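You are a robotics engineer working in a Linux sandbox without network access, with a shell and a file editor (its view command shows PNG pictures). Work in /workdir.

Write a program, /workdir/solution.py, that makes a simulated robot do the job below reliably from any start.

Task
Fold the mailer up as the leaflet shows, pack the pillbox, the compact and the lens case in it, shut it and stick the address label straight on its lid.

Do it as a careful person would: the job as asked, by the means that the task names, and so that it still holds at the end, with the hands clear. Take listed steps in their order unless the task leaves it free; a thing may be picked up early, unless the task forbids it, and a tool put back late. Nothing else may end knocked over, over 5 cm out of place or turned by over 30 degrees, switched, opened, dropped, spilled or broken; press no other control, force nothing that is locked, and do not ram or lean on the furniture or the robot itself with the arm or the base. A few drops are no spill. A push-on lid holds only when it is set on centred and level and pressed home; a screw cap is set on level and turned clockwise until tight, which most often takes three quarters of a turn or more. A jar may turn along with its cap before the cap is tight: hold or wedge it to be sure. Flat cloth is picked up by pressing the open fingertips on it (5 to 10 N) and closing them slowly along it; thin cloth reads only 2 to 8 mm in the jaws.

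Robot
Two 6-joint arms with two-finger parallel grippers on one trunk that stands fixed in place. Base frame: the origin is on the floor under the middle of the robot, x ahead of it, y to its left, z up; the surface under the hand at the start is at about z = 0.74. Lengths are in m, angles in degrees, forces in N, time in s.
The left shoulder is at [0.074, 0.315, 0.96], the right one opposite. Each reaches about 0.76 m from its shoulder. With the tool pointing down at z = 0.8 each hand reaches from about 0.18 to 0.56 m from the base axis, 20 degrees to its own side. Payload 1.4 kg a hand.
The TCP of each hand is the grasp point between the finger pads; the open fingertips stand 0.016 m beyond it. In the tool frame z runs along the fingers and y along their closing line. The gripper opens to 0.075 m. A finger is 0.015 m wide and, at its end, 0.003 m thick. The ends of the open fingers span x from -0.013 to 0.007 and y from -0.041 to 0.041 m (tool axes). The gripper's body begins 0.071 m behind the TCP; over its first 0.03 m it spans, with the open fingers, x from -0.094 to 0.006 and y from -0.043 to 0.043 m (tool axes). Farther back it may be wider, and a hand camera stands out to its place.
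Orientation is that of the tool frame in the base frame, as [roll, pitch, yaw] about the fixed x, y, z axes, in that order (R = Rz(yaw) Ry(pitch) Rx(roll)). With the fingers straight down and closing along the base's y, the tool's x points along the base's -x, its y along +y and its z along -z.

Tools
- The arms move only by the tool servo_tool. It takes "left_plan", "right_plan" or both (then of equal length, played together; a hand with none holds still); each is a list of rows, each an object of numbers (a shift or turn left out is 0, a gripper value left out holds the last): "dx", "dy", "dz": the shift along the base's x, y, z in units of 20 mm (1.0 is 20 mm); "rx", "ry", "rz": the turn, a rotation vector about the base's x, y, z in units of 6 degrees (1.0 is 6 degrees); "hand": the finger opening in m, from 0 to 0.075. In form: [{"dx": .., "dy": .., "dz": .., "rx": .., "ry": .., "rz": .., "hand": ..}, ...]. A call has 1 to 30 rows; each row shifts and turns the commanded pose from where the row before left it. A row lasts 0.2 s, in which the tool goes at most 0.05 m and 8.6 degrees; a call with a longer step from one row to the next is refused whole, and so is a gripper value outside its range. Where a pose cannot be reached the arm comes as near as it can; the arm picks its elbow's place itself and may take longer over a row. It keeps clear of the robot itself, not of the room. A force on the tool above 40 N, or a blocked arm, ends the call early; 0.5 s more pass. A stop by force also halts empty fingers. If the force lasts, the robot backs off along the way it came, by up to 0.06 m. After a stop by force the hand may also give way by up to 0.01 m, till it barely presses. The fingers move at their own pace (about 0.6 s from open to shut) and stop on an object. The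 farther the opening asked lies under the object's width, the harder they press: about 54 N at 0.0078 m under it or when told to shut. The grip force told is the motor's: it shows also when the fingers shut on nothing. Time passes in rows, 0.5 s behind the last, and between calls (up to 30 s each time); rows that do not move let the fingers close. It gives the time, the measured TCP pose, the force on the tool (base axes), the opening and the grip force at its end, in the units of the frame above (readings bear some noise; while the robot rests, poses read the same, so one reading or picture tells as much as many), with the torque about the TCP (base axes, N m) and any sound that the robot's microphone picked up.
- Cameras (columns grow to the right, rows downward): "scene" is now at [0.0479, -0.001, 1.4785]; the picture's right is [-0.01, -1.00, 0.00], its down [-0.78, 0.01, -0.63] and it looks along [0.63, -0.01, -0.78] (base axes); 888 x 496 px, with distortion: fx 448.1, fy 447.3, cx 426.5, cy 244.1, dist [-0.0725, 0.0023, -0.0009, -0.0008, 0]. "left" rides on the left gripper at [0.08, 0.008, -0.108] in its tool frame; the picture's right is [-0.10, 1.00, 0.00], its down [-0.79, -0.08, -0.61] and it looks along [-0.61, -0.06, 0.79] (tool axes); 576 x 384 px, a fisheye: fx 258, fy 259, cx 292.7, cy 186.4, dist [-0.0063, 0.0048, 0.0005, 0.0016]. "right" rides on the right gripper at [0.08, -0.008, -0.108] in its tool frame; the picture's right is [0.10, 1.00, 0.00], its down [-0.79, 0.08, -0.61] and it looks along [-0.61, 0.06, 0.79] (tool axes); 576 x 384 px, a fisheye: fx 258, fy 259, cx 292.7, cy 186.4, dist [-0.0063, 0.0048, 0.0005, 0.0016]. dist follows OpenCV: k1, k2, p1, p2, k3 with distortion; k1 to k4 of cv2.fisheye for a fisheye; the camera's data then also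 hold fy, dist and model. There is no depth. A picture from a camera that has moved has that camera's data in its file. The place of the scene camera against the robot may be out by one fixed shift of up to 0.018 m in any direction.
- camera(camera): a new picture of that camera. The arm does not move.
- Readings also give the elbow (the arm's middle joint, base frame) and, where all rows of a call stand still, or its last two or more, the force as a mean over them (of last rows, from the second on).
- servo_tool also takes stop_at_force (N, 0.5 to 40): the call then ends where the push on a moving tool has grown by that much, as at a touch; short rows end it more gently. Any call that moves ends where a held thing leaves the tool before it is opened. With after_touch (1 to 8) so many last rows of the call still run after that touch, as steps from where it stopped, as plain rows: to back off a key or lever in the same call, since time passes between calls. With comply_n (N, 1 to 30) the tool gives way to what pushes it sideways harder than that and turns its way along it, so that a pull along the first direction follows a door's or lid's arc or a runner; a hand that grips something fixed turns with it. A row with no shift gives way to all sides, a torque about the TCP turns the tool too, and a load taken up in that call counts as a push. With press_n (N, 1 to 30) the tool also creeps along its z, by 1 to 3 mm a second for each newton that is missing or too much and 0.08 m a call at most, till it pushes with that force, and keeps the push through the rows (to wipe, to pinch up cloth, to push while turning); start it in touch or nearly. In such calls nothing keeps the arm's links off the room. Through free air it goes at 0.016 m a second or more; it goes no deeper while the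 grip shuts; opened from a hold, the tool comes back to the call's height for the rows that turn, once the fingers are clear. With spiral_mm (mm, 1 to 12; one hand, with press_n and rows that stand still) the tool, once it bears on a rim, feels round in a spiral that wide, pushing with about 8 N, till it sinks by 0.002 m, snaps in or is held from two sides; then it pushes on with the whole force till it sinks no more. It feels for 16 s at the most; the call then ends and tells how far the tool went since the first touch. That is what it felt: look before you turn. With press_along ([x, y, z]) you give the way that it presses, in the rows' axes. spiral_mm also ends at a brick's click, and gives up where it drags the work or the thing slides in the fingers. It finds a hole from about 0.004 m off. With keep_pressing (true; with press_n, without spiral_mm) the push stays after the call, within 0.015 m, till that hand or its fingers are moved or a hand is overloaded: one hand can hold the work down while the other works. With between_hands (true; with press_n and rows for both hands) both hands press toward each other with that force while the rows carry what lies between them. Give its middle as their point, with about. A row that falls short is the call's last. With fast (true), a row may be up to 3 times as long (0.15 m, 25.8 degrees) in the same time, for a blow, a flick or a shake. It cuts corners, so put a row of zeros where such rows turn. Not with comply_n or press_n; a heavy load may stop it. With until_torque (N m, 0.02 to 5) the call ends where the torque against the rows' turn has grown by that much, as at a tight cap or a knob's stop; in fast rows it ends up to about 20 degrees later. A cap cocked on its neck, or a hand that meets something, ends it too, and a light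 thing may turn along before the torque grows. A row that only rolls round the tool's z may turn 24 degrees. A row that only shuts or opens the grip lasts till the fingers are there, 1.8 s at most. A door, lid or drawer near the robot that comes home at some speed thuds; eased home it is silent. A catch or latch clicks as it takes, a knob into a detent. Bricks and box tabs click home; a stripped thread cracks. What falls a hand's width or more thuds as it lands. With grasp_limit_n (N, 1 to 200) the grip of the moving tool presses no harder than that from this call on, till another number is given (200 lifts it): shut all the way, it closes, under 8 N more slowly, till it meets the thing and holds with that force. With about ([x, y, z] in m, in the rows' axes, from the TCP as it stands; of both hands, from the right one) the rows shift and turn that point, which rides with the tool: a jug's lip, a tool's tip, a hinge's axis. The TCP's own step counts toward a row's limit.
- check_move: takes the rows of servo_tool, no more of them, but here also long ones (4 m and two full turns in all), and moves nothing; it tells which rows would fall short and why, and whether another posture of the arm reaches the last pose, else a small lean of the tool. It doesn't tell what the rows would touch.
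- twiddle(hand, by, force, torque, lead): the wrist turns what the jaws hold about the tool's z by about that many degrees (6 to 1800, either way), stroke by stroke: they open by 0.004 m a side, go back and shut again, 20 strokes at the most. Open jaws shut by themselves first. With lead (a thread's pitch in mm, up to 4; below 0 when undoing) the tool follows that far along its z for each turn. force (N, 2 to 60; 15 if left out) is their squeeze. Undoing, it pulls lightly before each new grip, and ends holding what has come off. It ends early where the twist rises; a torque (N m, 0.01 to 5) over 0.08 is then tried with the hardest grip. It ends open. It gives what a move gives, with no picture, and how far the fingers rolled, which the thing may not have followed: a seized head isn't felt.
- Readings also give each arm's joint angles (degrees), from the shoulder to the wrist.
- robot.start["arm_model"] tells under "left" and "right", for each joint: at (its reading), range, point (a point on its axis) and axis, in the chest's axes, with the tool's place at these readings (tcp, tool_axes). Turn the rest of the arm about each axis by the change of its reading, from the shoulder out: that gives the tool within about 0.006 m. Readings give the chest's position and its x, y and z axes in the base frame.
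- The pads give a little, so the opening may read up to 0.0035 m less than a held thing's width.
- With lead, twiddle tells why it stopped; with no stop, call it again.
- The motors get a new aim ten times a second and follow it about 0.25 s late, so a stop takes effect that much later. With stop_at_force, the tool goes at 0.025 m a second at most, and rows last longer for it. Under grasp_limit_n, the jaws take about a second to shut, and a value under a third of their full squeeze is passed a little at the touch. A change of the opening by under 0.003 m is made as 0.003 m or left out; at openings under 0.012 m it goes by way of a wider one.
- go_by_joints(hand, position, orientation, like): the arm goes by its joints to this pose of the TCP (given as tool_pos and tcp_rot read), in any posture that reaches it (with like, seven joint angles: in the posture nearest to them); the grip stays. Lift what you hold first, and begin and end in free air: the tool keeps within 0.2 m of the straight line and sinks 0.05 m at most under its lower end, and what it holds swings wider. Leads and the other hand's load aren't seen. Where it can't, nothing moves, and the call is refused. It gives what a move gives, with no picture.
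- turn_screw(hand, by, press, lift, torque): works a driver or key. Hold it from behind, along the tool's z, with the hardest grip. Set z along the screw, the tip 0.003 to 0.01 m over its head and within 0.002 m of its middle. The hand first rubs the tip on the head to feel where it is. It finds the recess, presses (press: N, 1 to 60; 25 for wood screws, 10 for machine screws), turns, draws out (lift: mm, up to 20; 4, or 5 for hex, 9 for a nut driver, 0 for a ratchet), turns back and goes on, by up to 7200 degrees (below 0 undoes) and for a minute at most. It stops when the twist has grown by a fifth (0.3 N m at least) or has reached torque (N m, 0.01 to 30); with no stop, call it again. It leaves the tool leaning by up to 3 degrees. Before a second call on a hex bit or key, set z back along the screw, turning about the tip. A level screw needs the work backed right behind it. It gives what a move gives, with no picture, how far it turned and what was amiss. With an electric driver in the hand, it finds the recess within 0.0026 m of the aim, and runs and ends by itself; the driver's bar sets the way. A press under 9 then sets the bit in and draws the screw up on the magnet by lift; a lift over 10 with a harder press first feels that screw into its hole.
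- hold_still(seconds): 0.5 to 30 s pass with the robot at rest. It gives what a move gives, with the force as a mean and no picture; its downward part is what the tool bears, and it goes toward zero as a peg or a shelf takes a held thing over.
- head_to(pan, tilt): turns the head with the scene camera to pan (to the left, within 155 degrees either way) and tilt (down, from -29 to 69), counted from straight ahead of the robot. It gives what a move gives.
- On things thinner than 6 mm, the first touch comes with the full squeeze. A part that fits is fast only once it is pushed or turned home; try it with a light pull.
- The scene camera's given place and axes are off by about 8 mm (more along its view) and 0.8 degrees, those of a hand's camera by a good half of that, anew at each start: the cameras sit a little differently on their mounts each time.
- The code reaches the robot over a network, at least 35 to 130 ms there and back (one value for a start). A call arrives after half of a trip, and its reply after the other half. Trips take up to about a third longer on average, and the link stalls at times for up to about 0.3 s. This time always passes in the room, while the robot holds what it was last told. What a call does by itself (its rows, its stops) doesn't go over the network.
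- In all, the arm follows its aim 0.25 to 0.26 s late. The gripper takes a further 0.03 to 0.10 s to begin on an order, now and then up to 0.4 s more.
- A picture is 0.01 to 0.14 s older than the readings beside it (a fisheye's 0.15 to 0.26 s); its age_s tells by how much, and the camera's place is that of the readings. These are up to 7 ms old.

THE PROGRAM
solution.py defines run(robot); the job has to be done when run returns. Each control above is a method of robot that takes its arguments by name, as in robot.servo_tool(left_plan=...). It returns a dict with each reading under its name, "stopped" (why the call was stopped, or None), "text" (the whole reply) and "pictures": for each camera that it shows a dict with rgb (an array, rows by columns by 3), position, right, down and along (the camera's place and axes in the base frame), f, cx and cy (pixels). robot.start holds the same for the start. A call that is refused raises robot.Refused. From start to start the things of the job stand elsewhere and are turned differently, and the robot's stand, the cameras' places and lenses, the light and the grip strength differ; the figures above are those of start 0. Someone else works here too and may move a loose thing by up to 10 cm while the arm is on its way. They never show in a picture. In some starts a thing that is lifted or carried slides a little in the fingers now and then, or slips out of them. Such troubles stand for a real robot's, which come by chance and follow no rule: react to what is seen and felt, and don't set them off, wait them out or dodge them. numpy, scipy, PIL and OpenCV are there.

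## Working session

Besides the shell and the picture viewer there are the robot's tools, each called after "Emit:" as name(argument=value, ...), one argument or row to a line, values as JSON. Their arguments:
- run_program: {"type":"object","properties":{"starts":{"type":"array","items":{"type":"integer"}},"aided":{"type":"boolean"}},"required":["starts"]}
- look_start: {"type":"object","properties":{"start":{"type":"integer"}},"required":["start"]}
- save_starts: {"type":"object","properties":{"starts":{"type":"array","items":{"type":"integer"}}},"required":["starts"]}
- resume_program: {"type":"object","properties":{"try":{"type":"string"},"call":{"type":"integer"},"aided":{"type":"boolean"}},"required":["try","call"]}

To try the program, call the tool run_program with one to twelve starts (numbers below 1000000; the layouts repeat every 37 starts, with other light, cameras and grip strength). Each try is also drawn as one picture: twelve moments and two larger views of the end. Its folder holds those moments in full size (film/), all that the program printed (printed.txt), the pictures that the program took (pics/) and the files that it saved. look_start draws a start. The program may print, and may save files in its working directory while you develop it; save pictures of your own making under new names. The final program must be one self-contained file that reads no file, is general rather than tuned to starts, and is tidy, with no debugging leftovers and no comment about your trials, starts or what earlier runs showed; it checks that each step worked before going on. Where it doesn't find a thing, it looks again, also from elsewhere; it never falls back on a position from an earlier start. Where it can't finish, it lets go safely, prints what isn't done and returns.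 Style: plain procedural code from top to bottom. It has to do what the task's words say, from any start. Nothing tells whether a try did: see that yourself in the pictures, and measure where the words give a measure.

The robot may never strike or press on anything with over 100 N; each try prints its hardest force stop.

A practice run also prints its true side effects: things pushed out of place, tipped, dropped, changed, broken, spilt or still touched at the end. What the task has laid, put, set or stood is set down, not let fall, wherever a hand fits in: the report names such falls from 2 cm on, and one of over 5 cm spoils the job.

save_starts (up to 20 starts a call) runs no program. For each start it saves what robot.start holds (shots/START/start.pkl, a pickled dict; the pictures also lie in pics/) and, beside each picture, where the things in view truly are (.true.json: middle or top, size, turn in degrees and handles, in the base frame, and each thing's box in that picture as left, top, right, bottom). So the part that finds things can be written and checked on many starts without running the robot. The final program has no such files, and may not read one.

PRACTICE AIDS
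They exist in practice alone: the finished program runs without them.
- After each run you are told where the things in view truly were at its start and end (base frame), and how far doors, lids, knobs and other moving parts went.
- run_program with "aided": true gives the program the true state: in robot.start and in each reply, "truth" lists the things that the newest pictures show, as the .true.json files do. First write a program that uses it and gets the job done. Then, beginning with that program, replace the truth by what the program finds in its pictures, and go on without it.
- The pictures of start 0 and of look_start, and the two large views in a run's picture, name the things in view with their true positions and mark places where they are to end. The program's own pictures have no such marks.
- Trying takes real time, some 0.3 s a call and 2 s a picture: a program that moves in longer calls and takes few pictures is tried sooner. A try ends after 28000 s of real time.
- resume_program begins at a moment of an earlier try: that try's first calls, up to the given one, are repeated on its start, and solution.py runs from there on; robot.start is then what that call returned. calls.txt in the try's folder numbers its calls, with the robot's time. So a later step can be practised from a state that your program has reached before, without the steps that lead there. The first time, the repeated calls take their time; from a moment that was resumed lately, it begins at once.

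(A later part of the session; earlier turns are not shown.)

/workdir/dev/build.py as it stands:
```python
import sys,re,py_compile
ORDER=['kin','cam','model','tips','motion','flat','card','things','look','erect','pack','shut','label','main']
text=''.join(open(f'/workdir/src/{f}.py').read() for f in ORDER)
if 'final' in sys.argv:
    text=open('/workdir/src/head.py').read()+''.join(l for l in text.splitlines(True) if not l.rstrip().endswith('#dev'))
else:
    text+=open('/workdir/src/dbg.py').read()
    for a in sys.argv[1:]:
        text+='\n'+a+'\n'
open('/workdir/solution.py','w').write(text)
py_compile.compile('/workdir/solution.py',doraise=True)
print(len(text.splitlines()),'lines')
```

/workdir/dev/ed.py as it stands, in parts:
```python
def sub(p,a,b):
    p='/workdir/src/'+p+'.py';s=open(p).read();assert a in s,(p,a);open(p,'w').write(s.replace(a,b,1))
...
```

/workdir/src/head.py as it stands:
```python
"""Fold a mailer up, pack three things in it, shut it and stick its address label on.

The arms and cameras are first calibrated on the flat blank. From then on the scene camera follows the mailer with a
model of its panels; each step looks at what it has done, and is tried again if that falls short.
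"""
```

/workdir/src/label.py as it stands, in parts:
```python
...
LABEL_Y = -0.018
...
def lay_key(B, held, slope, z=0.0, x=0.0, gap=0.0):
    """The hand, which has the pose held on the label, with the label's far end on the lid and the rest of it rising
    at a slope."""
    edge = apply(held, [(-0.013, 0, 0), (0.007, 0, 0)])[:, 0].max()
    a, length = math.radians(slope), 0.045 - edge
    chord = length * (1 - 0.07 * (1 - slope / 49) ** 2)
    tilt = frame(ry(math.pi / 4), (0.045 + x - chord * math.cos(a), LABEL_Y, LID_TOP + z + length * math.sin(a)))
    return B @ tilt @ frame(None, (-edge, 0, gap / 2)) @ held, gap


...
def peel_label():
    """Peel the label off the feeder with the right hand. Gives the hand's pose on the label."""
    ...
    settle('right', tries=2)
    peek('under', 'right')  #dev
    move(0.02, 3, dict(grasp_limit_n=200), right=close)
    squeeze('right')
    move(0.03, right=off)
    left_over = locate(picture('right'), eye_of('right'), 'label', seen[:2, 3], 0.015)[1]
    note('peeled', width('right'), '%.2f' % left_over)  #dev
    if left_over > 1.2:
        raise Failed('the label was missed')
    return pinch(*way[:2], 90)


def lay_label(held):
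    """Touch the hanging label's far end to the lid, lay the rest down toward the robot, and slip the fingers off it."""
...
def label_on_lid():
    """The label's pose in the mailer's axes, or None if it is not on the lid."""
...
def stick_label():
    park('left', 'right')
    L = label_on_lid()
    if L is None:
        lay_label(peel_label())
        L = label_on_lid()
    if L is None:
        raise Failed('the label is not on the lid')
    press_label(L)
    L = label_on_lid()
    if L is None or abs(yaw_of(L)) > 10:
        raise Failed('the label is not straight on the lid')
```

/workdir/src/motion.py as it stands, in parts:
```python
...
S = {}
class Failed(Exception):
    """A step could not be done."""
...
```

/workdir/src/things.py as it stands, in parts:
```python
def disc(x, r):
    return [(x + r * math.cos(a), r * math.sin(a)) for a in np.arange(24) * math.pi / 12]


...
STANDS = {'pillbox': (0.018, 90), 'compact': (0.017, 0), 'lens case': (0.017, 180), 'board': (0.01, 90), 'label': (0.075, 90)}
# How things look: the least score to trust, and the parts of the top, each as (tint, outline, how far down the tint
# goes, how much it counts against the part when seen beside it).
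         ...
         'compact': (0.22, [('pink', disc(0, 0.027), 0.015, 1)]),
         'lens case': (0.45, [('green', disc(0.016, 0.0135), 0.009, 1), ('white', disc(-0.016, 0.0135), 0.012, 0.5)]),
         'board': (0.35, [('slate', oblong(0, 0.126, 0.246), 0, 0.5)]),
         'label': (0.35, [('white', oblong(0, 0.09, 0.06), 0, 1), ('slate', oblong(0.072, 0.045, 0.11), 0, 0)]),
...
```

```bash
cd /workdir && cat src/erect.py
```

```text
OTHER = {'left': 'right', 'right': 'left'}
WALL = 0.063
# A flap that is pried off the table: its crease (x across it, toward the floor), which way round the hand stands
# to it, and the hand's pitch.
FRONT = planar(-0.0565, 0.04), -1, 38
INNER = planar(0, 0.158, -90), 1, 27
ON_FLAT_TUCK = pose((0.243, 0.055, 0.002), 110, 40)


def in_base(hand, key, B):
    """A key is a pose or (pose, opening, push) in the axes B, as the left hand would play it."""
    T, grip, push = (key + (None,) * 2)[:3] if isinstance(key, tuple) else (key, None, None)
    if push is not None:
        s = SIDE[hand]
        push = ((wrench(push) * (1, s, 1, s, 1, s)).reshape(2, 3) @ B[:3, :3].T).ravel()
    return None if T is None else B @ mirror(hand, T), grip, push


def play(hand, keys, speed=0.06, rest=1, **options):
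    """Lead the hand through keys in the mailer's axes."""
    move(speed, rest, options, **{hand: [in_base(hand, key, S['box']) for key in keys]})


def strain(hand, keys, speed=0.06, gain=0.7):
    """Play keys under load, a call each, making up for what the hand falls short by."""
    for key in keys:
        play(hand, [key], speed)
        make_up(hand, gain)


def approach(hand, keys):
    play(hand, keys, 0.15)
    settle(hand)


def local(hand):
    return mirror(hand, inv(S['box']) @ where(hand))


def panel(name, **angles):
    """Frame of a panel, of the left one where there are two, at these angles."""
    def full(part):
        return part if part in PANELS else 'left ' + part.replace('_', ' ')
    return panel_frames({full(part): a for part, a in angles.items()})[full(name)]


def hold(hand, T, force=18, high=0.08):
    """Press the shut fingertips on the card."""
    approach(hand, [(up(T, high), 0.0), up(T, 0.016)])
    play(hand, [T, (None, None, (0, 0, -force))], 0.03)


def lift_off(hand, high=0.09):
    unload(hand)
    move(**{hand: [up(wanted(hand), 0.01), up(wanted(hand), high)]})


def jaws(flap, x, z, roll=0, y=0):
    """The hand across a flap's crease, with the point y of its closing line at x and z."""
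    crease, way, pitch = flap
    return crease @ pose((x, 0, z), -90 * way, pitch, way * roll, (0.005, -way * y, 0))


def pry(hand, flap, strokes):
    """One fingertip holds the card down at the crease, while the other presses on the flap's edge and rolls it up."""
    crease, way, _ = flap
    inward, x = crease[:3, 0], 0.0075
    for stroke in range(strokes):
        play(hand, [jaws(flap, x, 0.01, 2, WIDE / 2)], 0.12)
        settle(hand, tries=3)
        play(hand, [jaws(flap, x, 0.002, 2, WIDE / 2)], 0.02)
        play(hand, [(None, None, 1.5 * inward + (0, 0, -10)), (None, None, 3 * inward + (0, 0, -22))], rest=2)
        stay(hand, 1, 0.042, grasp_limit_n=13)
        gap = width(hand)
        x = apply(inv(crease) @ local(hand), (0.005, -way * gap / 2, 0))[0]
        note('squeezed', gap, '%.1f' % (x * 1000))  #dev
        play(hand, [(jaws(flap, x, 0.002, roll, gap / 2), None, inward + (0, 0, -22)) for roll in (-5, -15, -28, -36, -43)], rest=6)
        play(hand, [(jaws(flap, x, 0.002, -43, WIDE / 2), WIDE, (0, 0, -10))], 0.12, grasp_limit_n=200)
        x = 0.004
        play(hand, [(jaws(flap, x, 0.008, -38, WIDE / 2), None, NO_PUSH), jaws(flap, x, 0.011, -20, WIDE / 2)], 0.12)
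    play(hand, [jaws(flap, x, 0.1, -5, WIDE / 2)], 0.15)


def pry_up(hand, flap, name, enough):
    """Pry at a flat flap until it stays up by enough degrees to be gripped."""
    for _ in range(5):
        if S['angles'].get(name, 0) >= enough:
            return
        play(hand, [(jaws(flap, 0.0075, 0.1, 2, WIDE / 2), WIDE), jaws(flap, 0.0075, 0.04, 2, WIDE / 2)], 0.15)
        if flap is FRONT and has_moved():
            lift_off(hand)
            raise Failed('the mailer was moved')
        pry(hand, flap, 2 if S['angles'].get(name, 0) < 12 else 1)
        park(hand)
        look({name: 28}, {name: (-3, 60)})
    if S['angles'][name] < enough - 6:
        raise Failed('a flap would not come up')


def take(hand, flap, angle, slack=0.0, push=NO_PUSH):
    """Shut the jaws on a slanting flap, raising it upright as they shut."""
    deep = min(0.026, WALL * math.sin(math.radians(angle)) - 0.002)
    keys = []
    for a in np.radians(np.linspace(min(angle, 80), 90, 7)):
        gap = min(deep / math.tan(a) + CARD / math.sin(a) + slack, WIDE - 0.004) * (a < 1.57)
        keys.append((jaws(flap, -WALL * math.cos(a) - 0.0015, WALL * math.sin(a) - deep, 0, -gap / 2), gap, push))
    T, gap, _ = keys[0]
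    T, gap = moved(T, *flap[0][:3, 0] * -0.003), min(gap + 0.012, WIDE)
    approach(hand, [(up(T, 0.08), gap), up(T, 0.004)])
    play(hand, keys, 0.05, 3)
    clamp(hand, 'a flap')


def room(points):
    """How far the points are from the board, and from the feeder."""
    return outside(points, S['board'], 0.13, 0.25), outside(points, S['label'] @ planar(0.025, 0), 0.145, 0.12)


def work_place():
    """The y at which the mailer and the hands have most room between the board and the feeder."""
    def merit(y):
        fingers = room(np.array([(0.42 + x, y + side, 0) for x in (-0.02, 0.02) for side in (-0.235, 0.235)]))[0]
        hands = room(np.array([(0.42 + x, y + side, 0) for x in np.arange(-0.1, 0.11, 0.02) for side in (-0.26, 0.26)]))[1]
        return min(*room(RIM + (0.42, y, 0)), fingers, hands, 0.03) - 0.2 * abs(y)
    return max(np.arange(-0.07, 0.071, 0.005), key=merit)


def turning_place(hand, grasp, y):
    """The place near y at which both hands reach to turn the floor over."""
    def merit(place):
        B = up(planar(*place), FLOOR)
        reach = min(reach_margin(hand, [B @ mirror(hand, lift_key(grasp, a, 97 - a)[0]) for a in (120, 143)]),
                    reach_margin(OTHER[hand], [B @ mirror(OTHER[hand], up(ON_FLAT_TUCK, 0.03))]))
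        return min(*room(apply(B, RIM)), 0.02) + min(reach - 0.1, 0) - 0.05 * math.hypot(place[0] - 0.365, place[1] - y)
    return max(itertools.product((0.365, 0.35, 0.335), np.arange(-0.07, 0.071, 0.01)), key=merit)


def slide_path(hand, grasp, x, y):
    """Poses that take the mailer to a place, square to the robot, clear of other things and within reach."""
    start, end = np.array([*S['box'][:2, 3], yaw_of(S['box'])]), np.array([x, y, 0])
    farthest = max(apply(S['box'], RIM)[:, 0].max(), 0.73)

    def path(shares):
        via = start + (end - start) * shares
        return [up(planar(*p), FLOOR) for p in [*np.linspace(start, via, 6)[1:], *np.linspace(via, end, 6)[1:]]]

    def merit(shares):
        points = np.concatenate([apply(B, RIM[::3]) for B in path(shares)])
        reach = reach_margin(hand, [B @ mirror(hand, grasp) for B in path(shares)])
        return min(*room(points), farthest + 0.015 - points[:, 0].max(), 0.015, reach - 0.05) - 0.002 * np.ptp(shares)
    return path(max(itertools.product((0.5, 0, 1), repeat=3), key=merit))


def front_hand():
    """The hand that best reaches the front wall where the blank lies."""
    def merit(hand):
        poses = [S['box'] @ mirror(hand, jaws(FRONT, 0.005, z, roll, WIDE / 2)) for z, roll in ((0.1, 2), (0, 2), (0, -43))]
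        behind = min(apply(T, [(0.08, 0, -0.125), (-0.044, 0, -0.2)])[:, 0].min() for T in poses)
        return min(reach_margin(hand, poses), 4 * (behind - 0.19))
    note('front hand', ['%.2f' % merit(hand) for hand in SIDE])  #dev
    return max(SIDE, key=merit)


def grasp_on_front(hand):
    """The hand's pose on the front wall, as it would be on the flat blank."""
    T = local(hand)
    angle = math.degrees(math.atan2(T[0, 1], T[2, 1]))
    look({'front': angle})
    x, y, _ = (inv(panel('front', front=angle)) @ local(hand))[:3, 3]
    note('grasp %.1f %.1f at %.1f' % (x * 1000, y * 1000, angle), width(hand))  #dev
    if width(hand) < 0.0008 or not -0.112 < x < -0.07 or abs(y) > 0.075:
        raise Failed('the front wall has slipped from the fingers')
    return pose((x, y, 0), 90, FRONT[2], -90)


def lift_key(grasp, floor, front, lift=0, twist=0, along=0):
    """The front wall in the hand, at an angle to the floor, which is itself tilted up about the back crease."""
    tilt = planar(0.0565, 0) @ frame(ry(math.radians(floor))) @ planar(-0.0565, 0)
    T = tilt @ panel('front', front=front) @ grasp
    force = tilt[:3, :3] @ (along, 0, lift)
    return T, None, np.r_[force, np.cross(apply(tilt, (-0.0565, 0.02, 0)) - apply(T, (0, 0, -TIP)), force) + (0, twist, 0)]


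def slide(hand, grasp, x, y):
    """Slide the mailer along the table by its front wall. Gives the grasp as it is then."""
    unload(hand)
    key = lift_key(grasp, 0, 78)
    path = slide_path(hand, key[0], x, y)
    move(0.08, **{hand: [in_base(hand, key, B) for B in [S['box']] + path]})
    settle(hand, tries=2)
    S['box'] = path[-1]
    return grasp_on_front(hand)


def fold_back():
    """Crease the back wall: one hand holds the lid down, the other turns the floor up and over by the front wall."""
    hand = front_hand()
    other, y = OTHER[hand], work_place()
    S['place'] = 0.42, y
    note('work place', '%.3f' % y, hand)  #dev
    pry_up(hand, FRONT, 'front', 26)
    take(hand, FRONT, S['angles']['front'], push=(0, 0, -2.5, 0, 0.2, 0))
    grasp = grasp_on_front(hand)
    note('turning place', np.multiply(turning_place(hand, grasp, y), 1000))  #dev
    grasp = slide(hand, grasp, *turning_place(hand, grasp, y))

    def keys(*rows):
        return [lift_key(grasp, *row) for row in rows]

    if S['angles'].get('back', 0) < 25:
        hold(other, pose((0.092, 0.05, 0.002), 80, 42))
        play(hand, keys((5, 72, 1), (20, 58, 2, -0.1), (40, 42, 2.7, -0.15), (60, 28, 3, -0.17), (74, 20, 3.2, -0.17)), 0.07, 4)
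        play(hand, keys((55, 35, 1.5, -0.1), (36, 50, 0, 0, 2)), 0.08)
        lift_off(other, 0.02)
    else:
        play(hand, keys((20, 62), (S['angles']['back'], 50, 0, 0, 2)), 0.08)
        play(other, [(pose((0.2, 0.25, 0.06), 110, 40), 0.0)], 0.15)
    hold(other, ON_FLAT_TUCK, 15, 0.02)
    strain(hand, keys((55, 40, 2, -0.08, 4), (76, 22, 3.2, -0.15, 5), (100, -6, 4, -0.2, 5), (120, -26, 4.2, -0.22, 4),
                      *[(143, -46, 4.5, -0.22, 4)] * 3))
    wait(4)
    unload(hand)
    play(hand, keys((120, -26, 2, -0.15, 3), (100, -6, 1, -0.1, 2), (80, 18, 0, -0.05, 1)), 0.08)
    lift_off(other, 0.02)
    play(other, [pose((0.2, 0.25, 0.04), 110, 40), pose((0.0, 0.32, 0.15), 140, 10)], 0.15)
    park(other)
    play(hand, keys((50, 45), (25, 62), (0, 78)), 0.08)
    look({'back': 65, 'front': 78}, {'back': (20, 95)})
    grasp = slide(hand, grasp_on_front(hand), *S['place'])
    strain(hand, keys((0, 100, -2.5, 0.22), (0, 122, -2.5, 0.22)))
    unload(hand)
    play(hand, keys((0, 100), (0, 80)) + [(None, 0.04)], rest=3)
    lift_off(hand)
    park(hand)
    look({'front': 68}, {'back': (20, 95), 'front': (35, 100)})
    if S['angles']['back'] < 48:
        raise Failed('the back wall does not stay up')


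def put_back():
    """Where the mailer has strayed from the work place, slide it back by its front wall."""
    goal = up(planar(*S['place']), FLOOR)
    off = inv(goal) @ S['box']
    if np.linalg.norm(off[:2, 3]) < 0.018 and abs(yaw_of(off)) < 5:
        return
    note('put back', off[:2, 3] * 1000, yaw_of(off))  #dev
    hand = 'left' if S['box'][1, 3] > 0 else 'right'
    T = lift_key(pose((-0.1, 0.04, 0), 90, FRONT[2], -90), 0, min(S['angles']['front'], 88))[0]
    approach(hand, [(moved(T, -0.02, 0, 0.09), 0.03), up(T, 0.035)])
    play(hand, [T])
    clamp(hand, 'the front wall')
    S['box'] = goal
    play(hand, [T], 0.08)
    settle(hand, tries=2)
    stay(hand, 3, 0.03)
    play(hand, [up(T, 0.035), moved(T, -0.02, 0, 0.09)], 0.12)
    park(hand)
    look()


def fold_front(hand='right'):
    """Press the front wall over onto the floor, so that it springs back to upright."""
    def key(angle, force):
        a = math.radians(min(180 - angle, max(22, 165 - angle)))
        return (pose(apply(panel('front', front=angle), (-0.0985, 0.04, -0.002)), 90, 36, 0, (0.005, -0.015, 0)), 0.03,
                (force * math.sin(a), 0, -force * math.cos(a)))

    hold(OTHER[hand], pose((0.028, 0.055, 0.002), 90, 32), 20)
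    edge = -0.0565 - WALL * max(math.cos(math.radians(S['angles']['front'])), 0.05)
    T = pose((edge - 0.009, 0.04, 0.04), 90, 36, 0, (0.005, -0.015, 0))
    approach(hand, [(up(T, 0.07), 0.03), T])
    play(hand, [key(90, 1), key(110, 3), key(130, 5), key(142, 8)], 0.05)
    for row in ((150, 13), (158, 17), (164, 19)):
        play(hand, [key(*row)], 0.03, 6)
    wait(3)
    play(hand, [key(angle, 0) for angle in (150, 120, 95, 80)], 0.12)
    lift_off(hand, 0.06)
    lift_off(OTHER[hand])
    park('left', 'right')
    ears = [hand + ' front ear' for hand in SIDE]
    look({'front': 93, **dict.fromkeys(ears, -42)}, {'front': (72, 115), 'back': (40, 95), **dict.fromkeys(ears, (-65, 15))})
    if S['angles']['front'] < 82:
        raise Failed('the front wall does not stay up')


def ear_keys(which, wall):
    """The way to an ear, the push that bends it far in, and the way back."""
    def at(ear, along, heading, pitch, roll, force=0.0, out=0.034):
        F = panel(which + '_ear', **{which: wall, which + '_ear': ear})
        p = apply(F, ((0.0565 + along) * (1 if which == 'back' else -1), 0.085 + out, -0.006))
        return pose(p, -heading, pitch, roll, (0.002, 0, 0)), 0.0, F[:3, 2] * force

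    if which == 'front':
        to = [(pose((-0.118, 0.116, 0.1), -125, 0, 16), 0.0), pose((-0.118, 0.116, 0.014), -115, 0, 16)]
        push = ((0, 0.014, 115, 0, 26, 0.5), (45, 0.013, 140, 0, 25, 1), (90, 0.014, 170, 8, 26, 1.4),
                (120, 0.015, 185, 6, 24, 1.6), (140, 0.014, 185, 2, 20, 1.7), (162, 0.013, 185, 0, 15, 1.8))
        back = ((135, 0.016, 185, 4, 20), (110, 0.018, 180, 8, 20), (72, 0.03, 175, 12, 20))
    else:
        to = [(pose((0.1, 0.18, 0.11), 180, 15, 45), 0.0), pose((0.105, 0.145, 0.06), 180, 7, 45), pose((0.09, 0.128, 0.012), 180, 2, 45)]
        push = ((0, 0.016, 180, 0, 45, 0.5, 0.041), (25, 0.014, 180, 5, 42, 1, 0.04), (55, 0.012, 180, 18, 35, 1.1, 0.038),
                (90, 0.012, 180, 30, 22, 1.2), (120, 0.012, 180, 38, 20, 1.3), (140, 0.012, 180, 40, 20, 1.5),
                (162, 0.012, 180, 42, 15, 1.7))
        back = ((135, 0.012, 180, 40, 20), (110, 0.012, 180, 38, 20), (72, 0.025, 180, 30, 25))
    return to, [at(*row) for row in push], [at(*row) for row in back]


def fold_ears(hand):
    """Bend both ears of one side in, while the other hand holds the floor down."""
    ears = {which: '%s %s ear' % (hand, which) for which in ('back', 'front')}
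    put_back()
    hold(OTHER[hand], pose((0.005, 0.035, 0.002), 180, 15, 15), 18, 0.11)
    for which, name in ears.items():
        if S['angles'].get(name, 0) < 70:
            DEV['show'] = [name, which, hand + ' outer']  #dev
            to, push, back = ear_keys(which, min(90, S['angles'][which]))
            approach(hand, to)
            for key in push:
                strain(hand, [key], gain=0.6)
                tell('ear', hand, 'scene')  #dev
            stay(hand, 8)
            unload(hand)
            play(hand, back + [up(back[-1][0], 0.1)], 0.12)
    DEV['show'] = None  #dev
    lift_off(OTHER[hand], 0.11)
    park('left', 'right')
    look(dict.fromkeys(ears.values(), 88), {**dict.fromkeys(ears.values(), (-50, 120)), 'back': (40, 95), 'front': (72, 110)})
    if min(S['angles'][name] for name in ears.values()) < 70:
        raise Failed('an ear does not stay in')


def span(P, Q, heading, pitch):
    """The pose and the opening that put the fingertips at P (the tool's -y) and Q."""
    y, x = unit(Q - P), pose((0, 0, 0), heading)[:3, 0]
    x = unit(x - y * (x @ y))
    R = np.c_[x, y, np.cross(x, y)] @ ry(-math.radians(pitch))
    return frame(R, (P + Q) / 2 - R @ (0.005, 0, 0)), np.linalg.norm(Q - P)


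def on_ear(wall, grip=0.0, force=0, ear=90):
    return pose(apply(panel('back_ear', back=wall, back_ear=ear), (0.0825, 0.119, 0)), 180, wall - 55), grip, (0, 0, -force)


def on_side(z, grip=None, force=0, twist=0, inward=0, x=0.041):
    """The jaws astride the double side wall; the gripper's body bears on the strip along its top, and a twist
    about that strip takes the inner wall's foot outward."""
    T, F = pose((x, 0.0845, z), 180, 49), np.array((0, -inward, -force))
    strip = frame(None, (0, 0.0845, WALL))
    T = strip @ frame(rx(0.06 * twist)) @ inv(strip) @ T
    return T, grip, np.r_[F, np.cross(T[:3, :3] @ (0.006, 0, -0.071), F) + (twist, 0, 0)]


def raise_side(hand):
    """Take the inner wall and crease the outer one by it."""
    def key(outer, slant, force):
        F = panel('inner', outer=outer, inner=slant - outer) @ inv(panel('inner', inner=90))
        return F @ jaws(INNER, 0, WALL - 0.026), None, panel('outer', outer=outer)[:3, 2] * force

    if S['angles'].get(hand + ' outer', 0) > 25:
        return
    take(hand, INNER, S['angles'][hand + ' inner'], 0.012)
    play(hand, [key(15, 92, 2.5), key(35, 94, 2.5), key(60, 96, 2), key(87, 98, 2), key(70, 97, 0.5), key(52, 95, 0)], rest=2)
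    stay(hand, 3, 0.04)
    lift_off(hand, 0.045)


def roll_side(hand):
    """With a fingertip on each wall, roll the inner one over the ears."""
    def start(outer, top, inner, roll, grip, force, out):
        F = panel('inner', outer=outer, top=top, inner=inner)
        return pose(apply(F, (0.036, 0.158 + out, -0.003)), 180, 47, roll, (0.005, -grip / 2, 0)), grip, F[:3, 2] * force

    def vee(outer, top, inner, on_inner, on_outer, force=2.5):
        F, G = panel('inner', outer=outer, top=top, inner=inner), panel('outer', outer=outer)
        T, grip = span(apply(F, (0.036, 0.158 + on_inner, -0.0015)), apply(G, (0.036, 0.088 + on_outer, -0.0015)), 180, 47)
        return T, grip, F[:3, 2] * 2.5 + G[:3, 2] * force

    T = pose((0.036, 0.165, 0.085), 180, 47, 38, (0.005, -0.03, 0))
    approach(hand, [(moved(T, -0.02, 0, 0.04), 0.06), T])
    play(hand, [start(66, 2, 50, 42, 0.06, 2, 0.035), start(74, 5, 68, 46, 0.056, 2.7, 0.033),
                vee(88, 9, 78, 0.033, 0.043, 1.5), vee(91, 10, 100, 0.035, 0.038), vee(90, 10, 120, 0.036, 0.036),
                vee(90, 10, 140, 0.036, 0.036), on_side(0.028, 0.017, 2, x=0.033), on_side(0.021, 0.014, 4, x=0.031)], 0.05, 2)
    tell('astride', hand)  #dev
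    play(hand, [on_side(0.013, None, 13, x=0.033)], 0.015, 5)
    tell('creased', hand)  #dev


def narrow(hand, asked):
    """Bring the jaws just as close as the double wall is thick, without gripping it. Gives the opening last asked."""
    for _ in range(5):
        stay(hand, 3, 0.015)
        stay(hand, 4, asked)
        note('narrow', '%.4f' % asked, width(hand), S['reply'][hand + '_grip_force'])  #dev
        if S['reply'][hand + '_grip_force'] > 8 and width(hand) < 0.0104:
            asked += 0.0003
        elif width(hand) > 0.0103:
            asked = max(asked - 0.0003, 0.0092)
        else:
            break
    return asked


def seat_side(hand):
    """Press on the strip until the tabs have clicked into the floor, then press them right home."""
    def press(force, twist, rest):
        play(hand, [on_side(0.013, None, 5, twist), on_side(0.011, None, force, twist, force / 5)], 0.01, rest)
        tell('press %d' % force, hand)  #dev

    clicks, asked = S['heard'], 0.0099
    for _ in range(6):
        play(hand, [on_side(0.014, None, 3), (on_side(0.022)[0], 0.015, NO_PUSH)], 0.02, 2)
        asked = narrow(hand, asked)
        play(hand, [on_side(0.015, None, 3)], 0.02)
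        for force, twist in ((14, 0.1), (20, 0.3), (24, 0.1)):
            if S['heard'] == clicks and S['reply'][hand + '_grip_force'] < 15:
                press(force, twist, 6)
        if S['heard'] > clicks:
            break
    play(hand, [on_side(0.013, None, 4)], 0.01, 2)
    stay(hand, 3, 0.022)
    press(23, 0, 8)
    press(26, 0, 8)
    play(hand, [on_side(0.013, None, 4), on_side(0.023, None, 0)], 0.02, 2)
    stay(hand, 3, 0.045)
    play(hand, [moved(on_side(0.024)[0], -0.02, 0, 0.08)], 0.08)
    tell('left', hand)  #dev


def lock_side(hand, fold):
    """Fold a side wall in, unless it is locked already, and see that it stands by itself."""
    outer, top, inner, *ears = [hand + part for part in (' outer', ' top', ' inner', ' front ear', ' back ear')]
    if S['angles'].get(outer, 0) < 80:
        fold(hand)
        park('left', 'right')
    upright = dict.fromkeys([outer, top, inner, *ears, 'back', 'front'], 90)
    look(upright, {outer: (30, 93), 'back': (55, 93), 'lid': (-15, 10)})
    if S['angles'][outer] < 78:
        S['angles'].update({top: 38, inner: 72})
        raise Failed('the %s side wall has not locked' % hand)
    S['angles'].update(upright, lid=0)


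def fold_first_side(hand):
    """The other hand holds the back wall upright by its own ear, and the mailer down with it."""
    other = OTHER[hand]
    put_back()
    key = on_ear(S['angles']['back'] + 2, 0.03, 0, S['angles'][other + ' back ear'])
    approach(other, [(moved(key[0], -0.03, 0, 0.07), 0.03), key])
    clamp(other, 'an ear')
    play(other, [on_ear(75, force=2), on_ear(87, force=6), on_ear(90.5, force=12)], 0.05, 3)
    look({'back': 90, other + ' back ear': 90})
    raise_side(hand)
    roll_side(hand)
    seat_side(hand)
    play(other, [on_ear(90)], 0.03, 3)
    stay(other, 3, 0.025)
    play(other, [moved(on_ear(90)[0], -0.03, 0, 0.08)], 0.12)


def fold_second_side(hand):
    """The other hand holds the mailer by the side wall that is locked."""
    other, T = OTHER[hand], pose((0.03, 0.0845, 0.028), 180, 42)
    put_back()
    approach(other, [(moved(T, -0.02, 0, 0.09), 0.035), up(T, 0.02)])
    play(other, [T])
    stay(other, 3, 0.0, grasp_limit_n=25)
    if not 0.007 < width(other) < 0.013:
        raise Failed('the side wall was missed')
    play(other, [(None, None, (0, 0, -10))])
    look()
    raise_side(hand)
    roll_side(hand)
    seat_side(hand)
    relax(other, 0.03)
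    lift_off(other)
```

```bash
cd /workdir && cp -r src src_086 && python3 - <<'E'
exec(open('/workdir/dev/ed.py').read())
sub('label',"(0.045 + x - chord * math.cos(a), LABEL_Y","(0.0485 + x - chord * math.cos(a), LABEL_Y")
sub('label',"""    L = label_on_lid()
    if L is None:
        lay_label(peel_label())
        L = label_on_lid()
    if L is None:
""","""    if not S.get('peeled') or label_on_lid() is None:
        lay_label(peel_label())
    L = label_on_lid()
    if L is None:
""")
sub('label',"""        raise Failed('the label was missed')
""","""        raise Failed('the label was missed')
    S['peeled'] = True
""")
sub('things',"""         'lens case': (0.45, [('green', disc(0.016, 0.0135), 0.009, 1), ('white', disc(-0.016, 0.0135), 0.012, 0.5)]),
""","""         'lens case': (0.45, TWO_CAPS),
         'lens case in the mailer': (0.36, TWO_CAPS),
""")
sub('things',"""# How things look:""","""TWO_CAPS = [('green', disc(0.016, 0.0135), 0.009, 1), ('white', disc(-0.016, 0.0135), 0.012, 0.5)]
# How things look:""")
E
cat dev/ed.py; ls runs | tail -30; grep -l "held thing" runs/*/log.txt | tail -20
```

```text
def sub(p,a,b):
    p='/workdir/src/'+p+'.py';s=open(p).read();assert a in s,(p,a);open(p,'w').write(s.replace(a,b,1))
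def fn(p,name,text):
    """replace a whole function (or append it before `before`)"""
    p='/workdir/src/'+p+'.py';s=open(p).read();i=s.index('def %s('%name);j=s.find('\n\n\n',i)
    open(p,'w').write(s[:i]+text.strip('\n')+(s[j:] if j>0 else '\n'))
072_start6
073_start37
073_start38
073_start39
073_start40
074_start39
075_start39
076_start39
077_start39
078_start39
079_start0
080_start38
080_start42
080_start43
080_start48
081_start39
082_start39
083_start38
083_start54
083_start56
083_start69
084_start54
085_start39
085_start42
085_start56
085_start65
086_start112
086_start128
086_start130
086_start143
runs/065_start0/log.txt
runs/073_start37/log.txt
runs/073_start38/log.txt
runs/073_start39/log.txt
runs/073_start40/log.txt
runs/075_start39/log.txt
runs/076_start39/log.txt
runs/077_start39/log.txt
runs/078_start39/log.txt
runs/080_start38/log.txt
runs/080_start42/log.txt
runs/080_start43/log.txt
runs/080_start48/log.txt
runs/083_start38/log.txt
runs/083_start54/log.txt
runs/083_start69/log.txt
runs/086_start112/log.txt
runs/086_start128/log.txt
runs/086_start130/log.txt
runs/086_start143/log.txt
```

```bash
cd /workdir && for f in $(grep -l "held thing" runs/0[78]*/log.txt); do echo == $f; grep -B3 -A3 "held thing" $f | cut -c1-220 | head -24; done | head -120
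```

```text
== runs/073_start37/log.txt
268/546 ===== locking the right side wall 04:41:37
276/558   pic 33 scene  | lbe=91 back=91 front=83 rbe=88 box 422 23 0 tilt 0
276/558 look 33 q 0.66/0.66 err [-0.4  0.2] 0
292/591 SAID stopped in row 4 (right hand): the held thing left the tool; the commanded pose is now the measured one
295/595 SAID stopped in row 2 (right hand): the held thing left the tool; the commanded pose is now the measured one
297/598 narrow 0.0101 4.4
310/617   pic 34 scene  | lfe=92 lbe=88 rt=73 rfe=90
310/617 look 34 q 0.45/0.45 err [-2.7  1.4] -1 ro=88() rt=91(73) back=82() lid=0()
311/620 ===== locking the left side wall 04:44:11
319/639 SAID the right forearm leant on something, up to 10 N
325/654 SAID stopped in row 4 (left hand): the held thing left the tool; the commanded pose is now the measured one
328/658 narrow 0.0083 42.4
338/673   pic 35 scene  | lt=33 li=72 lo=52 lfe=89 box 424 24 0 tilt 0
338/673 look 35 q 0.37/0.37 err [-4.5  1.2] 0 lo=43(52) lt=95(33) back=80() lid=2()
== runs/073_start38/log.txt
326/656 ===== locking the right side wall 04:43:58
334/668   pic 37 scene  | lbe=88 lfe=94 back=89
334/668 look 37 q 0.46/0.46 err [-2.7  1. ] 1
348/700 SAID stopped in row 6 (right hand): the held thing left the tool; the commanded pose is now the measured one
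351/704 narrow 0.011 7.5
357/712 SAID stopped in row 4 (right hand): the held thing left the tool; the commanded pose is now the measured one
366/724   pic 38 scene  | ro=89 ri=111 rt=48 rfe=89 rbe=89 back=84 box 207 -334 16 tilt 54
366/724 look 38 q -0.04/-0.15 err [ 94.6 157.1] -19 ro=89(89) rt=91(48) back=92(84) lid=6(-0)
367/724 look 39 q -0.04/-0.14 err [ 94.5 150.5] -21 ro=90(89) rt=51(48) back=89(84) lid=7(-0)
== runs/073_start39/log.txt
277/560 ===== locking the right side wall 04:42:30
285/573   pic 33 scene  | lbe=91 back=89 front=82 rbe=89 box 425 10 -2 tilt 1
285/573 look 33 q 0.51/0.51 err [-1.9 -2. ] 1
298/604 SAID stopped in row 5 (right hand): the held thing left the tool; the commanded pose is now the measured one
301/607 SAID stopped in row 1 (right hand): the held thing left the tool; the commanded pose is now the measured one
302/608 SAID stopped in row 1 (right hand): the held thing left the tool; the commanded pose is now the measured one
304/611 narrow 0.0105 2.8
306/613 SAID stopped in row 3 (right hand): the held thing left the tool; the commanded pose is now the measured one
319/637   pic 34 scene  | ro=89 ri=106 rt=53 rfe=89 back=82 lbe=88 box 214 -337 14 tilt 55
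319/637 look 34 q -0.02/-0.14 err [126.9 220.2] -9 ro=87(89) rt=41(53) back=92(82) lid=-15(-0)
320/637 look 35 q -0.02/-0.15 err [128.8 221. ] -9 ro=86(89) rt=44(53) back=90(82) lid=5(-0)
== runs/073_start40/log.txt
302/631 ===== locking the right side wall 04:43:58
310/645   pic 37 scene  | lbe=91 back=90 front=84 rbe=90 box 420 27 1 tilt 0
310/645 look 37 q 0.57/0.57 err [-0.9  0.4] -1
322/675 SAID stopped in row 6 (right hand): the held thing left the tool; the commanded pose is now the measured one
325/678 narrow 0.0105 6.8
326/680 SAID stopped in row 4 (right hand): the held thing left the tool; the commanded pose is now the measured one
334/691 SAID heard: click, click
340/700   pic 38 scene  | lbe=88 rt=79
340/700 look 38 q 0.53/0.53 err [-2.2  1.1] -1 ro=87() rt=90(79) back=86() lid=0()
341/704 ===== locking the left side wall 04:46:32
354/728 SAID the right forearm leant on something, up to 10 N
360/744 SAID stopped in row 5 (left hand): the held thing left the tool; the commanded pose is now the measured one
363/748 narrow 0.011 9.1
364/750 SAID stopped in row 3 (left hand): the held thing left the tool; the commanded pose is now the measured one
366/753 SAID stopped in row 2 (left hand): the held thing left the tool; the commanded pose is now the measured one
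377/770   pic 39 scene  | lt=36 li=74 lo=52 lfe=89 box 423 26 1 tilt 0
377/770 look 39 q 0.42/0.42 err [-1.7  1.1] -1 lo=46(52) lt=84(36) back=87() lid=0()
377/770 TROUBLE the left side wall has not locked
== runs/075_start39/log.txt
286/574   pic 0 scene  | lbe=90 back=89 front=82 rbe=89 box 430 8 -1 tilt 1
286/574 look 0 q 0.54/0.54 err [-2.5 -1.3] 1
289/582 taken 0.002 53.7
298/604 SAID stopped in row 30 (right hand): the held thing left the tool; the commanded pose is now the measured one
300/607 SAID stopped in row 7 (right hand): the held thing left the tool; the commanded pose is now the measured one
303/609   pic 1 right  | box 431 10 2 tilt 0
303/609 >> 1 astride right at [ 28.8 -82.5  24.4] rot [-0.3 -0.7  1. ] Fz 5.4 g 0.015 1.0 [90.3, 51.8, 120.8]
305/611 >> 2 on strip right at [ 28.  -83.6  18.4] rot [-0.7 -0.6  1. ] Fz 20.6 g 0.0133 1.3 [89.8, 69.1, 106.9]
--
319/624 >> 9 press 26 right at [ 23.6 -83.7   9.7] rot [-1.5 -0.1  1.2] Fz 32.1 g 0.017 24.9 [90.2, 74.2, 96.3]
321/625 >> 10 nudged right at [ 23.6 -83.9   9.8] rot [-1.6 -0.1  1.1] Fz 30.1 g 0.0173 8.4 [89.9, 74.7, 95.9]
323/626 >> 11 eased right at [ 23.7 -83.9   9.8] rot [-1.6 -0.1  1.1] Fz 32.1 g 0.0167 22.6 [90.3, 73.6, 97.3]
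324/629 SAID stopped in row 6 (right hand): the held thing left the tool; the commanded pose is now the measured one
329/634 >> 12 left right at [ 11.6 -86.1 102.5] rot [0.2 0.1 0.1] Fz -4.9 g 0.0452 0.1 [51.7, 41.8, 72.4]
334/642   pic 13 scene  | box 432 4 2 tilt 0
334/642 look 13 q 0.37/0.37 err [-1.8 -1. ] 0 ro=46() rt=80(42) back=76() lid=0()
== runs/076_start39/log.txt
286/574   pic 0 scene  | lbe=90 back=89 front=82 rbe=89 box 430 8 -1 tilt 1
286/574 look 0 q 0.56/0.56 err [-2.2 -1.3] 1
288/581 taken 0.002 53.7
294/599 SAID stopped in row 30 (right hand): the held thing left the tool; the commanded pose is now the measured one
296/603 SAID stopped in row 5 (right hand): the held thing left the tool; the commanded pose is now the measured one
299/605   pic 1 right  | box 430 10 1 tilt 0
299/605 >> 1 astride right at [ 26.2 -82.9  26. ] rot [ 0.2 -0.1  0.4] Fz 7.3 g 0.015 2.7 [90.4, 48.7, 122.9]
300/606 narrow 0.0105 0.0105 5.5
301/606 >> 2 narrow right at [ 26.6 -84.7  24.8] rot [-0.3 -0.1  0.3] Fz 6.8 g 0.0105 5.5 [90.4, 55.3, 121.7]
302/608 SAID stopped in row 1 (right hand): the held thing left the tool; the commanded pose is now the measured one
305/611 >> 3 on strip right at [ 25.7 -85.6  17.7] rot [-0.9 -0.3  0.3] Fz 23.4 g 0.0099 1.7 [90.0, 69.2, 110.5]
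307/613 >> 4 twist 0.3 right at [ 26.7 -85.9  17.6] rot [-1.6 -0.1  0.8] Fz 25.1 g 0.0099 2.1 [90.4, 70.5, 109.6]
309/615 >> 5 twist 0.6 right at [ 25.8 -86.9  16.9] rot [-2.2  0.1  1.2] Fz 24.2 g 0.0105 5.2 [90.4, 71.1, 109.0]
311/617 >> 6 twist 0.9 right at [ 25.3 -88.   16.2] rot [-2.7  0.3  1.4] Fz 25.3 g 0.0112 9.2 [90.4, 71.8, 108.3]
312/619 SAID stopped in row 7 (right hand): the held thing left the tool; the commanded pose is now the measured one
315/623 >> 7 home right at [ 20.8 -86.2  10. ] rot [-2.3  1.   1. ] Fz 30.8 g 0.0099 1.2 [90.3, 72.8, 107.2]
318/628 narrow 0.0105 0.0102 0.7
319/628 >> 8 narrow right at [ 27.6 -82.4  20.7] rot [0.2 0.6 0.6] Fz -4.7 g 0.0102 0.7 [90.1, 64.9, 114.2]
--
323/633 >> 10 twist 0.3 right at [ 27.7 -85.4  16.7] rot [-1.4  0.3  1.1] Fz 24.8 g 0.0105 2.6 [90.3, 75.8, 104.4]
325/635 >> 11 twist 0.6 right at [ 27.  -86.6  16. ] rot [-2.3  0.4  1.9] Fz 24.5 g 0.0109 5.1 [90.4, 76.9, 103.3]
327/637 >> 12 twist 0.9 right at [ 26.2 -88.   13.8] rot [-2.8  0.6  2.2] Fz 26.6 g 0.0116 8.4 [90.4, 77.9, 102.4]
328/639 SAID stopped in row 8 (right hand): the held thing left the tool; the commanded pose is now the measured one
330/643 SAID heard: click, click
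== runs/077_start39/log.txt
286/574   pic 0 scene  | lbe=90 back=89 front=82 rbe=89 box 429 9 -1 tilt 1
286/574 look 0 q 0.55/0.55 err [-1.5 -2.1] 1
292/584 taken 0.002 53.5
302/607 SAID stopped in row 4 (right hand): the held thing left the tool; the commanded pose is now the measured one
305/609   pic 1 right  | box 429 10 1 tilt 0
305/609 >> 1 astride right at [ 24.7 -83.1  25.5] rot [-0.3  0.3  0.9] Fz 7.0 g 0.0146 2.6 [90.4, 49.1, 123.0]
306/611 SAID stopped in row 4 (right hand): the held thing left the tool; the commanded pose is now the measured one
307/612 SAID stopped in row 2 (right hand): the held thing left the tool; the commanded pose is now the measured one
309/614 narrow 0.0105 0.0105 2.9
310/614 >> 2 narrow right at [ 25.3 -85.2  24.1] rot [-0.8  0.2  0.7] Fz 5.3 g 0.0105 2.9 [90.4, 57.2, 120.4]
312/617 >> 3 on strip right at [ 25.8 -84.2  18.4] rot [-1.1 -0.3  0.6] Fz 23.2 g 0.0105 2.3 [90.4, 69.6, 109.6]
314/619 >> 4 press 17 twist 0.3 right at [ 24.  -81.8  17.5] rot [-1.8  0.   1.4] Fz 27.6 g 0.0105 3.4 [90.4, 71.4, 108.5]
315/620 SAID stopped in row 4 (right hand): the held thing left the tool; the commanded pose is now the measured one
318/624 >> 5 press 20 twist 0.0 right at [ 21.6 -82.5  12.6] rot [-1.4  0.7  0.9] Fz 30.1 g 0.0105 2.9 [90.4, 71.7, 107.4]
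320/626 >> 6 press 22 twist 0.3 right at [ 22.6 -82.8  12.3] rot [-2.1  0.7  1.6] Fz 30.0 g 0.0105 4.0 [90.4, 74.2, 105.7]
322/629 >> 7 press 24 twist 0.0 right at [ 21.1 -82.5  11.1] rot [-1.4  0.9  1. ] Fz 32.8 g 0.0105 3.2 [90.3, 74.5, 104.6]
--
372/697 taken 0.002 53.9
383/719   pic 22 left  | box 436 4 -1 tilt 0
383/719 >> 22 astride left at [23.2 83.9 28.2] rot [ 0.6  0.5 -0.2] Fz 10.8 g 0.0156 5.9 [90.5, 42.2, 127.3]
384/721 SAID stopped in row 4 (left hand): the held thing left the tool; the commanded pose is now the measured one
```

```bash
cd /workdir && for f in runs/08[0-6]*/log.txt; do awk '/===== packing the pillbox/{p=1} /===== folding the left wing/{p=0} p' $f | grep -q "held thing" && { echo == $f; awk '/===== packing the pillbox/{p=1} /===== folding the left wing/{p=0} p' $f | grep -B4 -A6 "held thing" | cut -c1-200; }; done | head -70
```

```text
== runs/080_start42/log.txt
470/863 spot compact 0.84 [503. 297. 767.] 0 err [ 6.4 -3.9] -34
470/863 spot lens case 0.93 [464. 367. 767.] 31 err [11.4  0.1] -3
474/870 hover pillbox 0.44 [ 1. -5.  0.] -9.0
480/878 gripped pillbox 0.0317 26 True
482/880 SAID stopped in row 2 (left hand): the held thing left the tool; the commanded pose is now the measured one
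484/887 TROUBLE the pillbox has slipped from the fingers
485/887   pic 67 scene trouble |
496/902 look 68 q 0.55/0.55 err [-1.5  1.3] -2
498/904 look 69 q 0.55/0.55 err [-1.5  1.3] -2 lid=0(-1)
499/904 spot board 0.70 [508. 302. 750.] 32 err [14.4 -2.9] -2
499/904 spot pillbox 1.17 [554. 222. 768.] 15 err [ 6.4 -3.9] -0
== runs/086_start128/log.txt
457/822 spot compact 3.39 [635. 336. 767.] 0 err [-2.1  2.2] -32
457/822 spot lens case 2.11 [595. 405. 767.] 34 err [-0.1  3.2] 2
459/829 hover pillbox 1.80 [3. 0. 0.] 0.0
464/838 gripped pillbox 0.0317 26 True
466/844 SAID stopped in row 16 (left hand): the held thing left the tool; the commanded pose is now the measured one
468/846 TROUBLE the pillbox has slipped from the fingers
469/846   pic 83 scene trouble |
480/863 look 84 q 0.45/0.45 err [-2.  -0.6] 0
482/866 look 85 q 0.45/0.45 err [-1.8 -0.6] 0 lid=-2()
484/866 spot board 2.19 [639. 343. 750.] 32 
484/866 spot pillbox 1.78 [423. 147. 758.] 89 err [-1.1  0.2] 1
```

```bash
cd /workdir && python3 dev/build.py
```

```text
2150 lines
```

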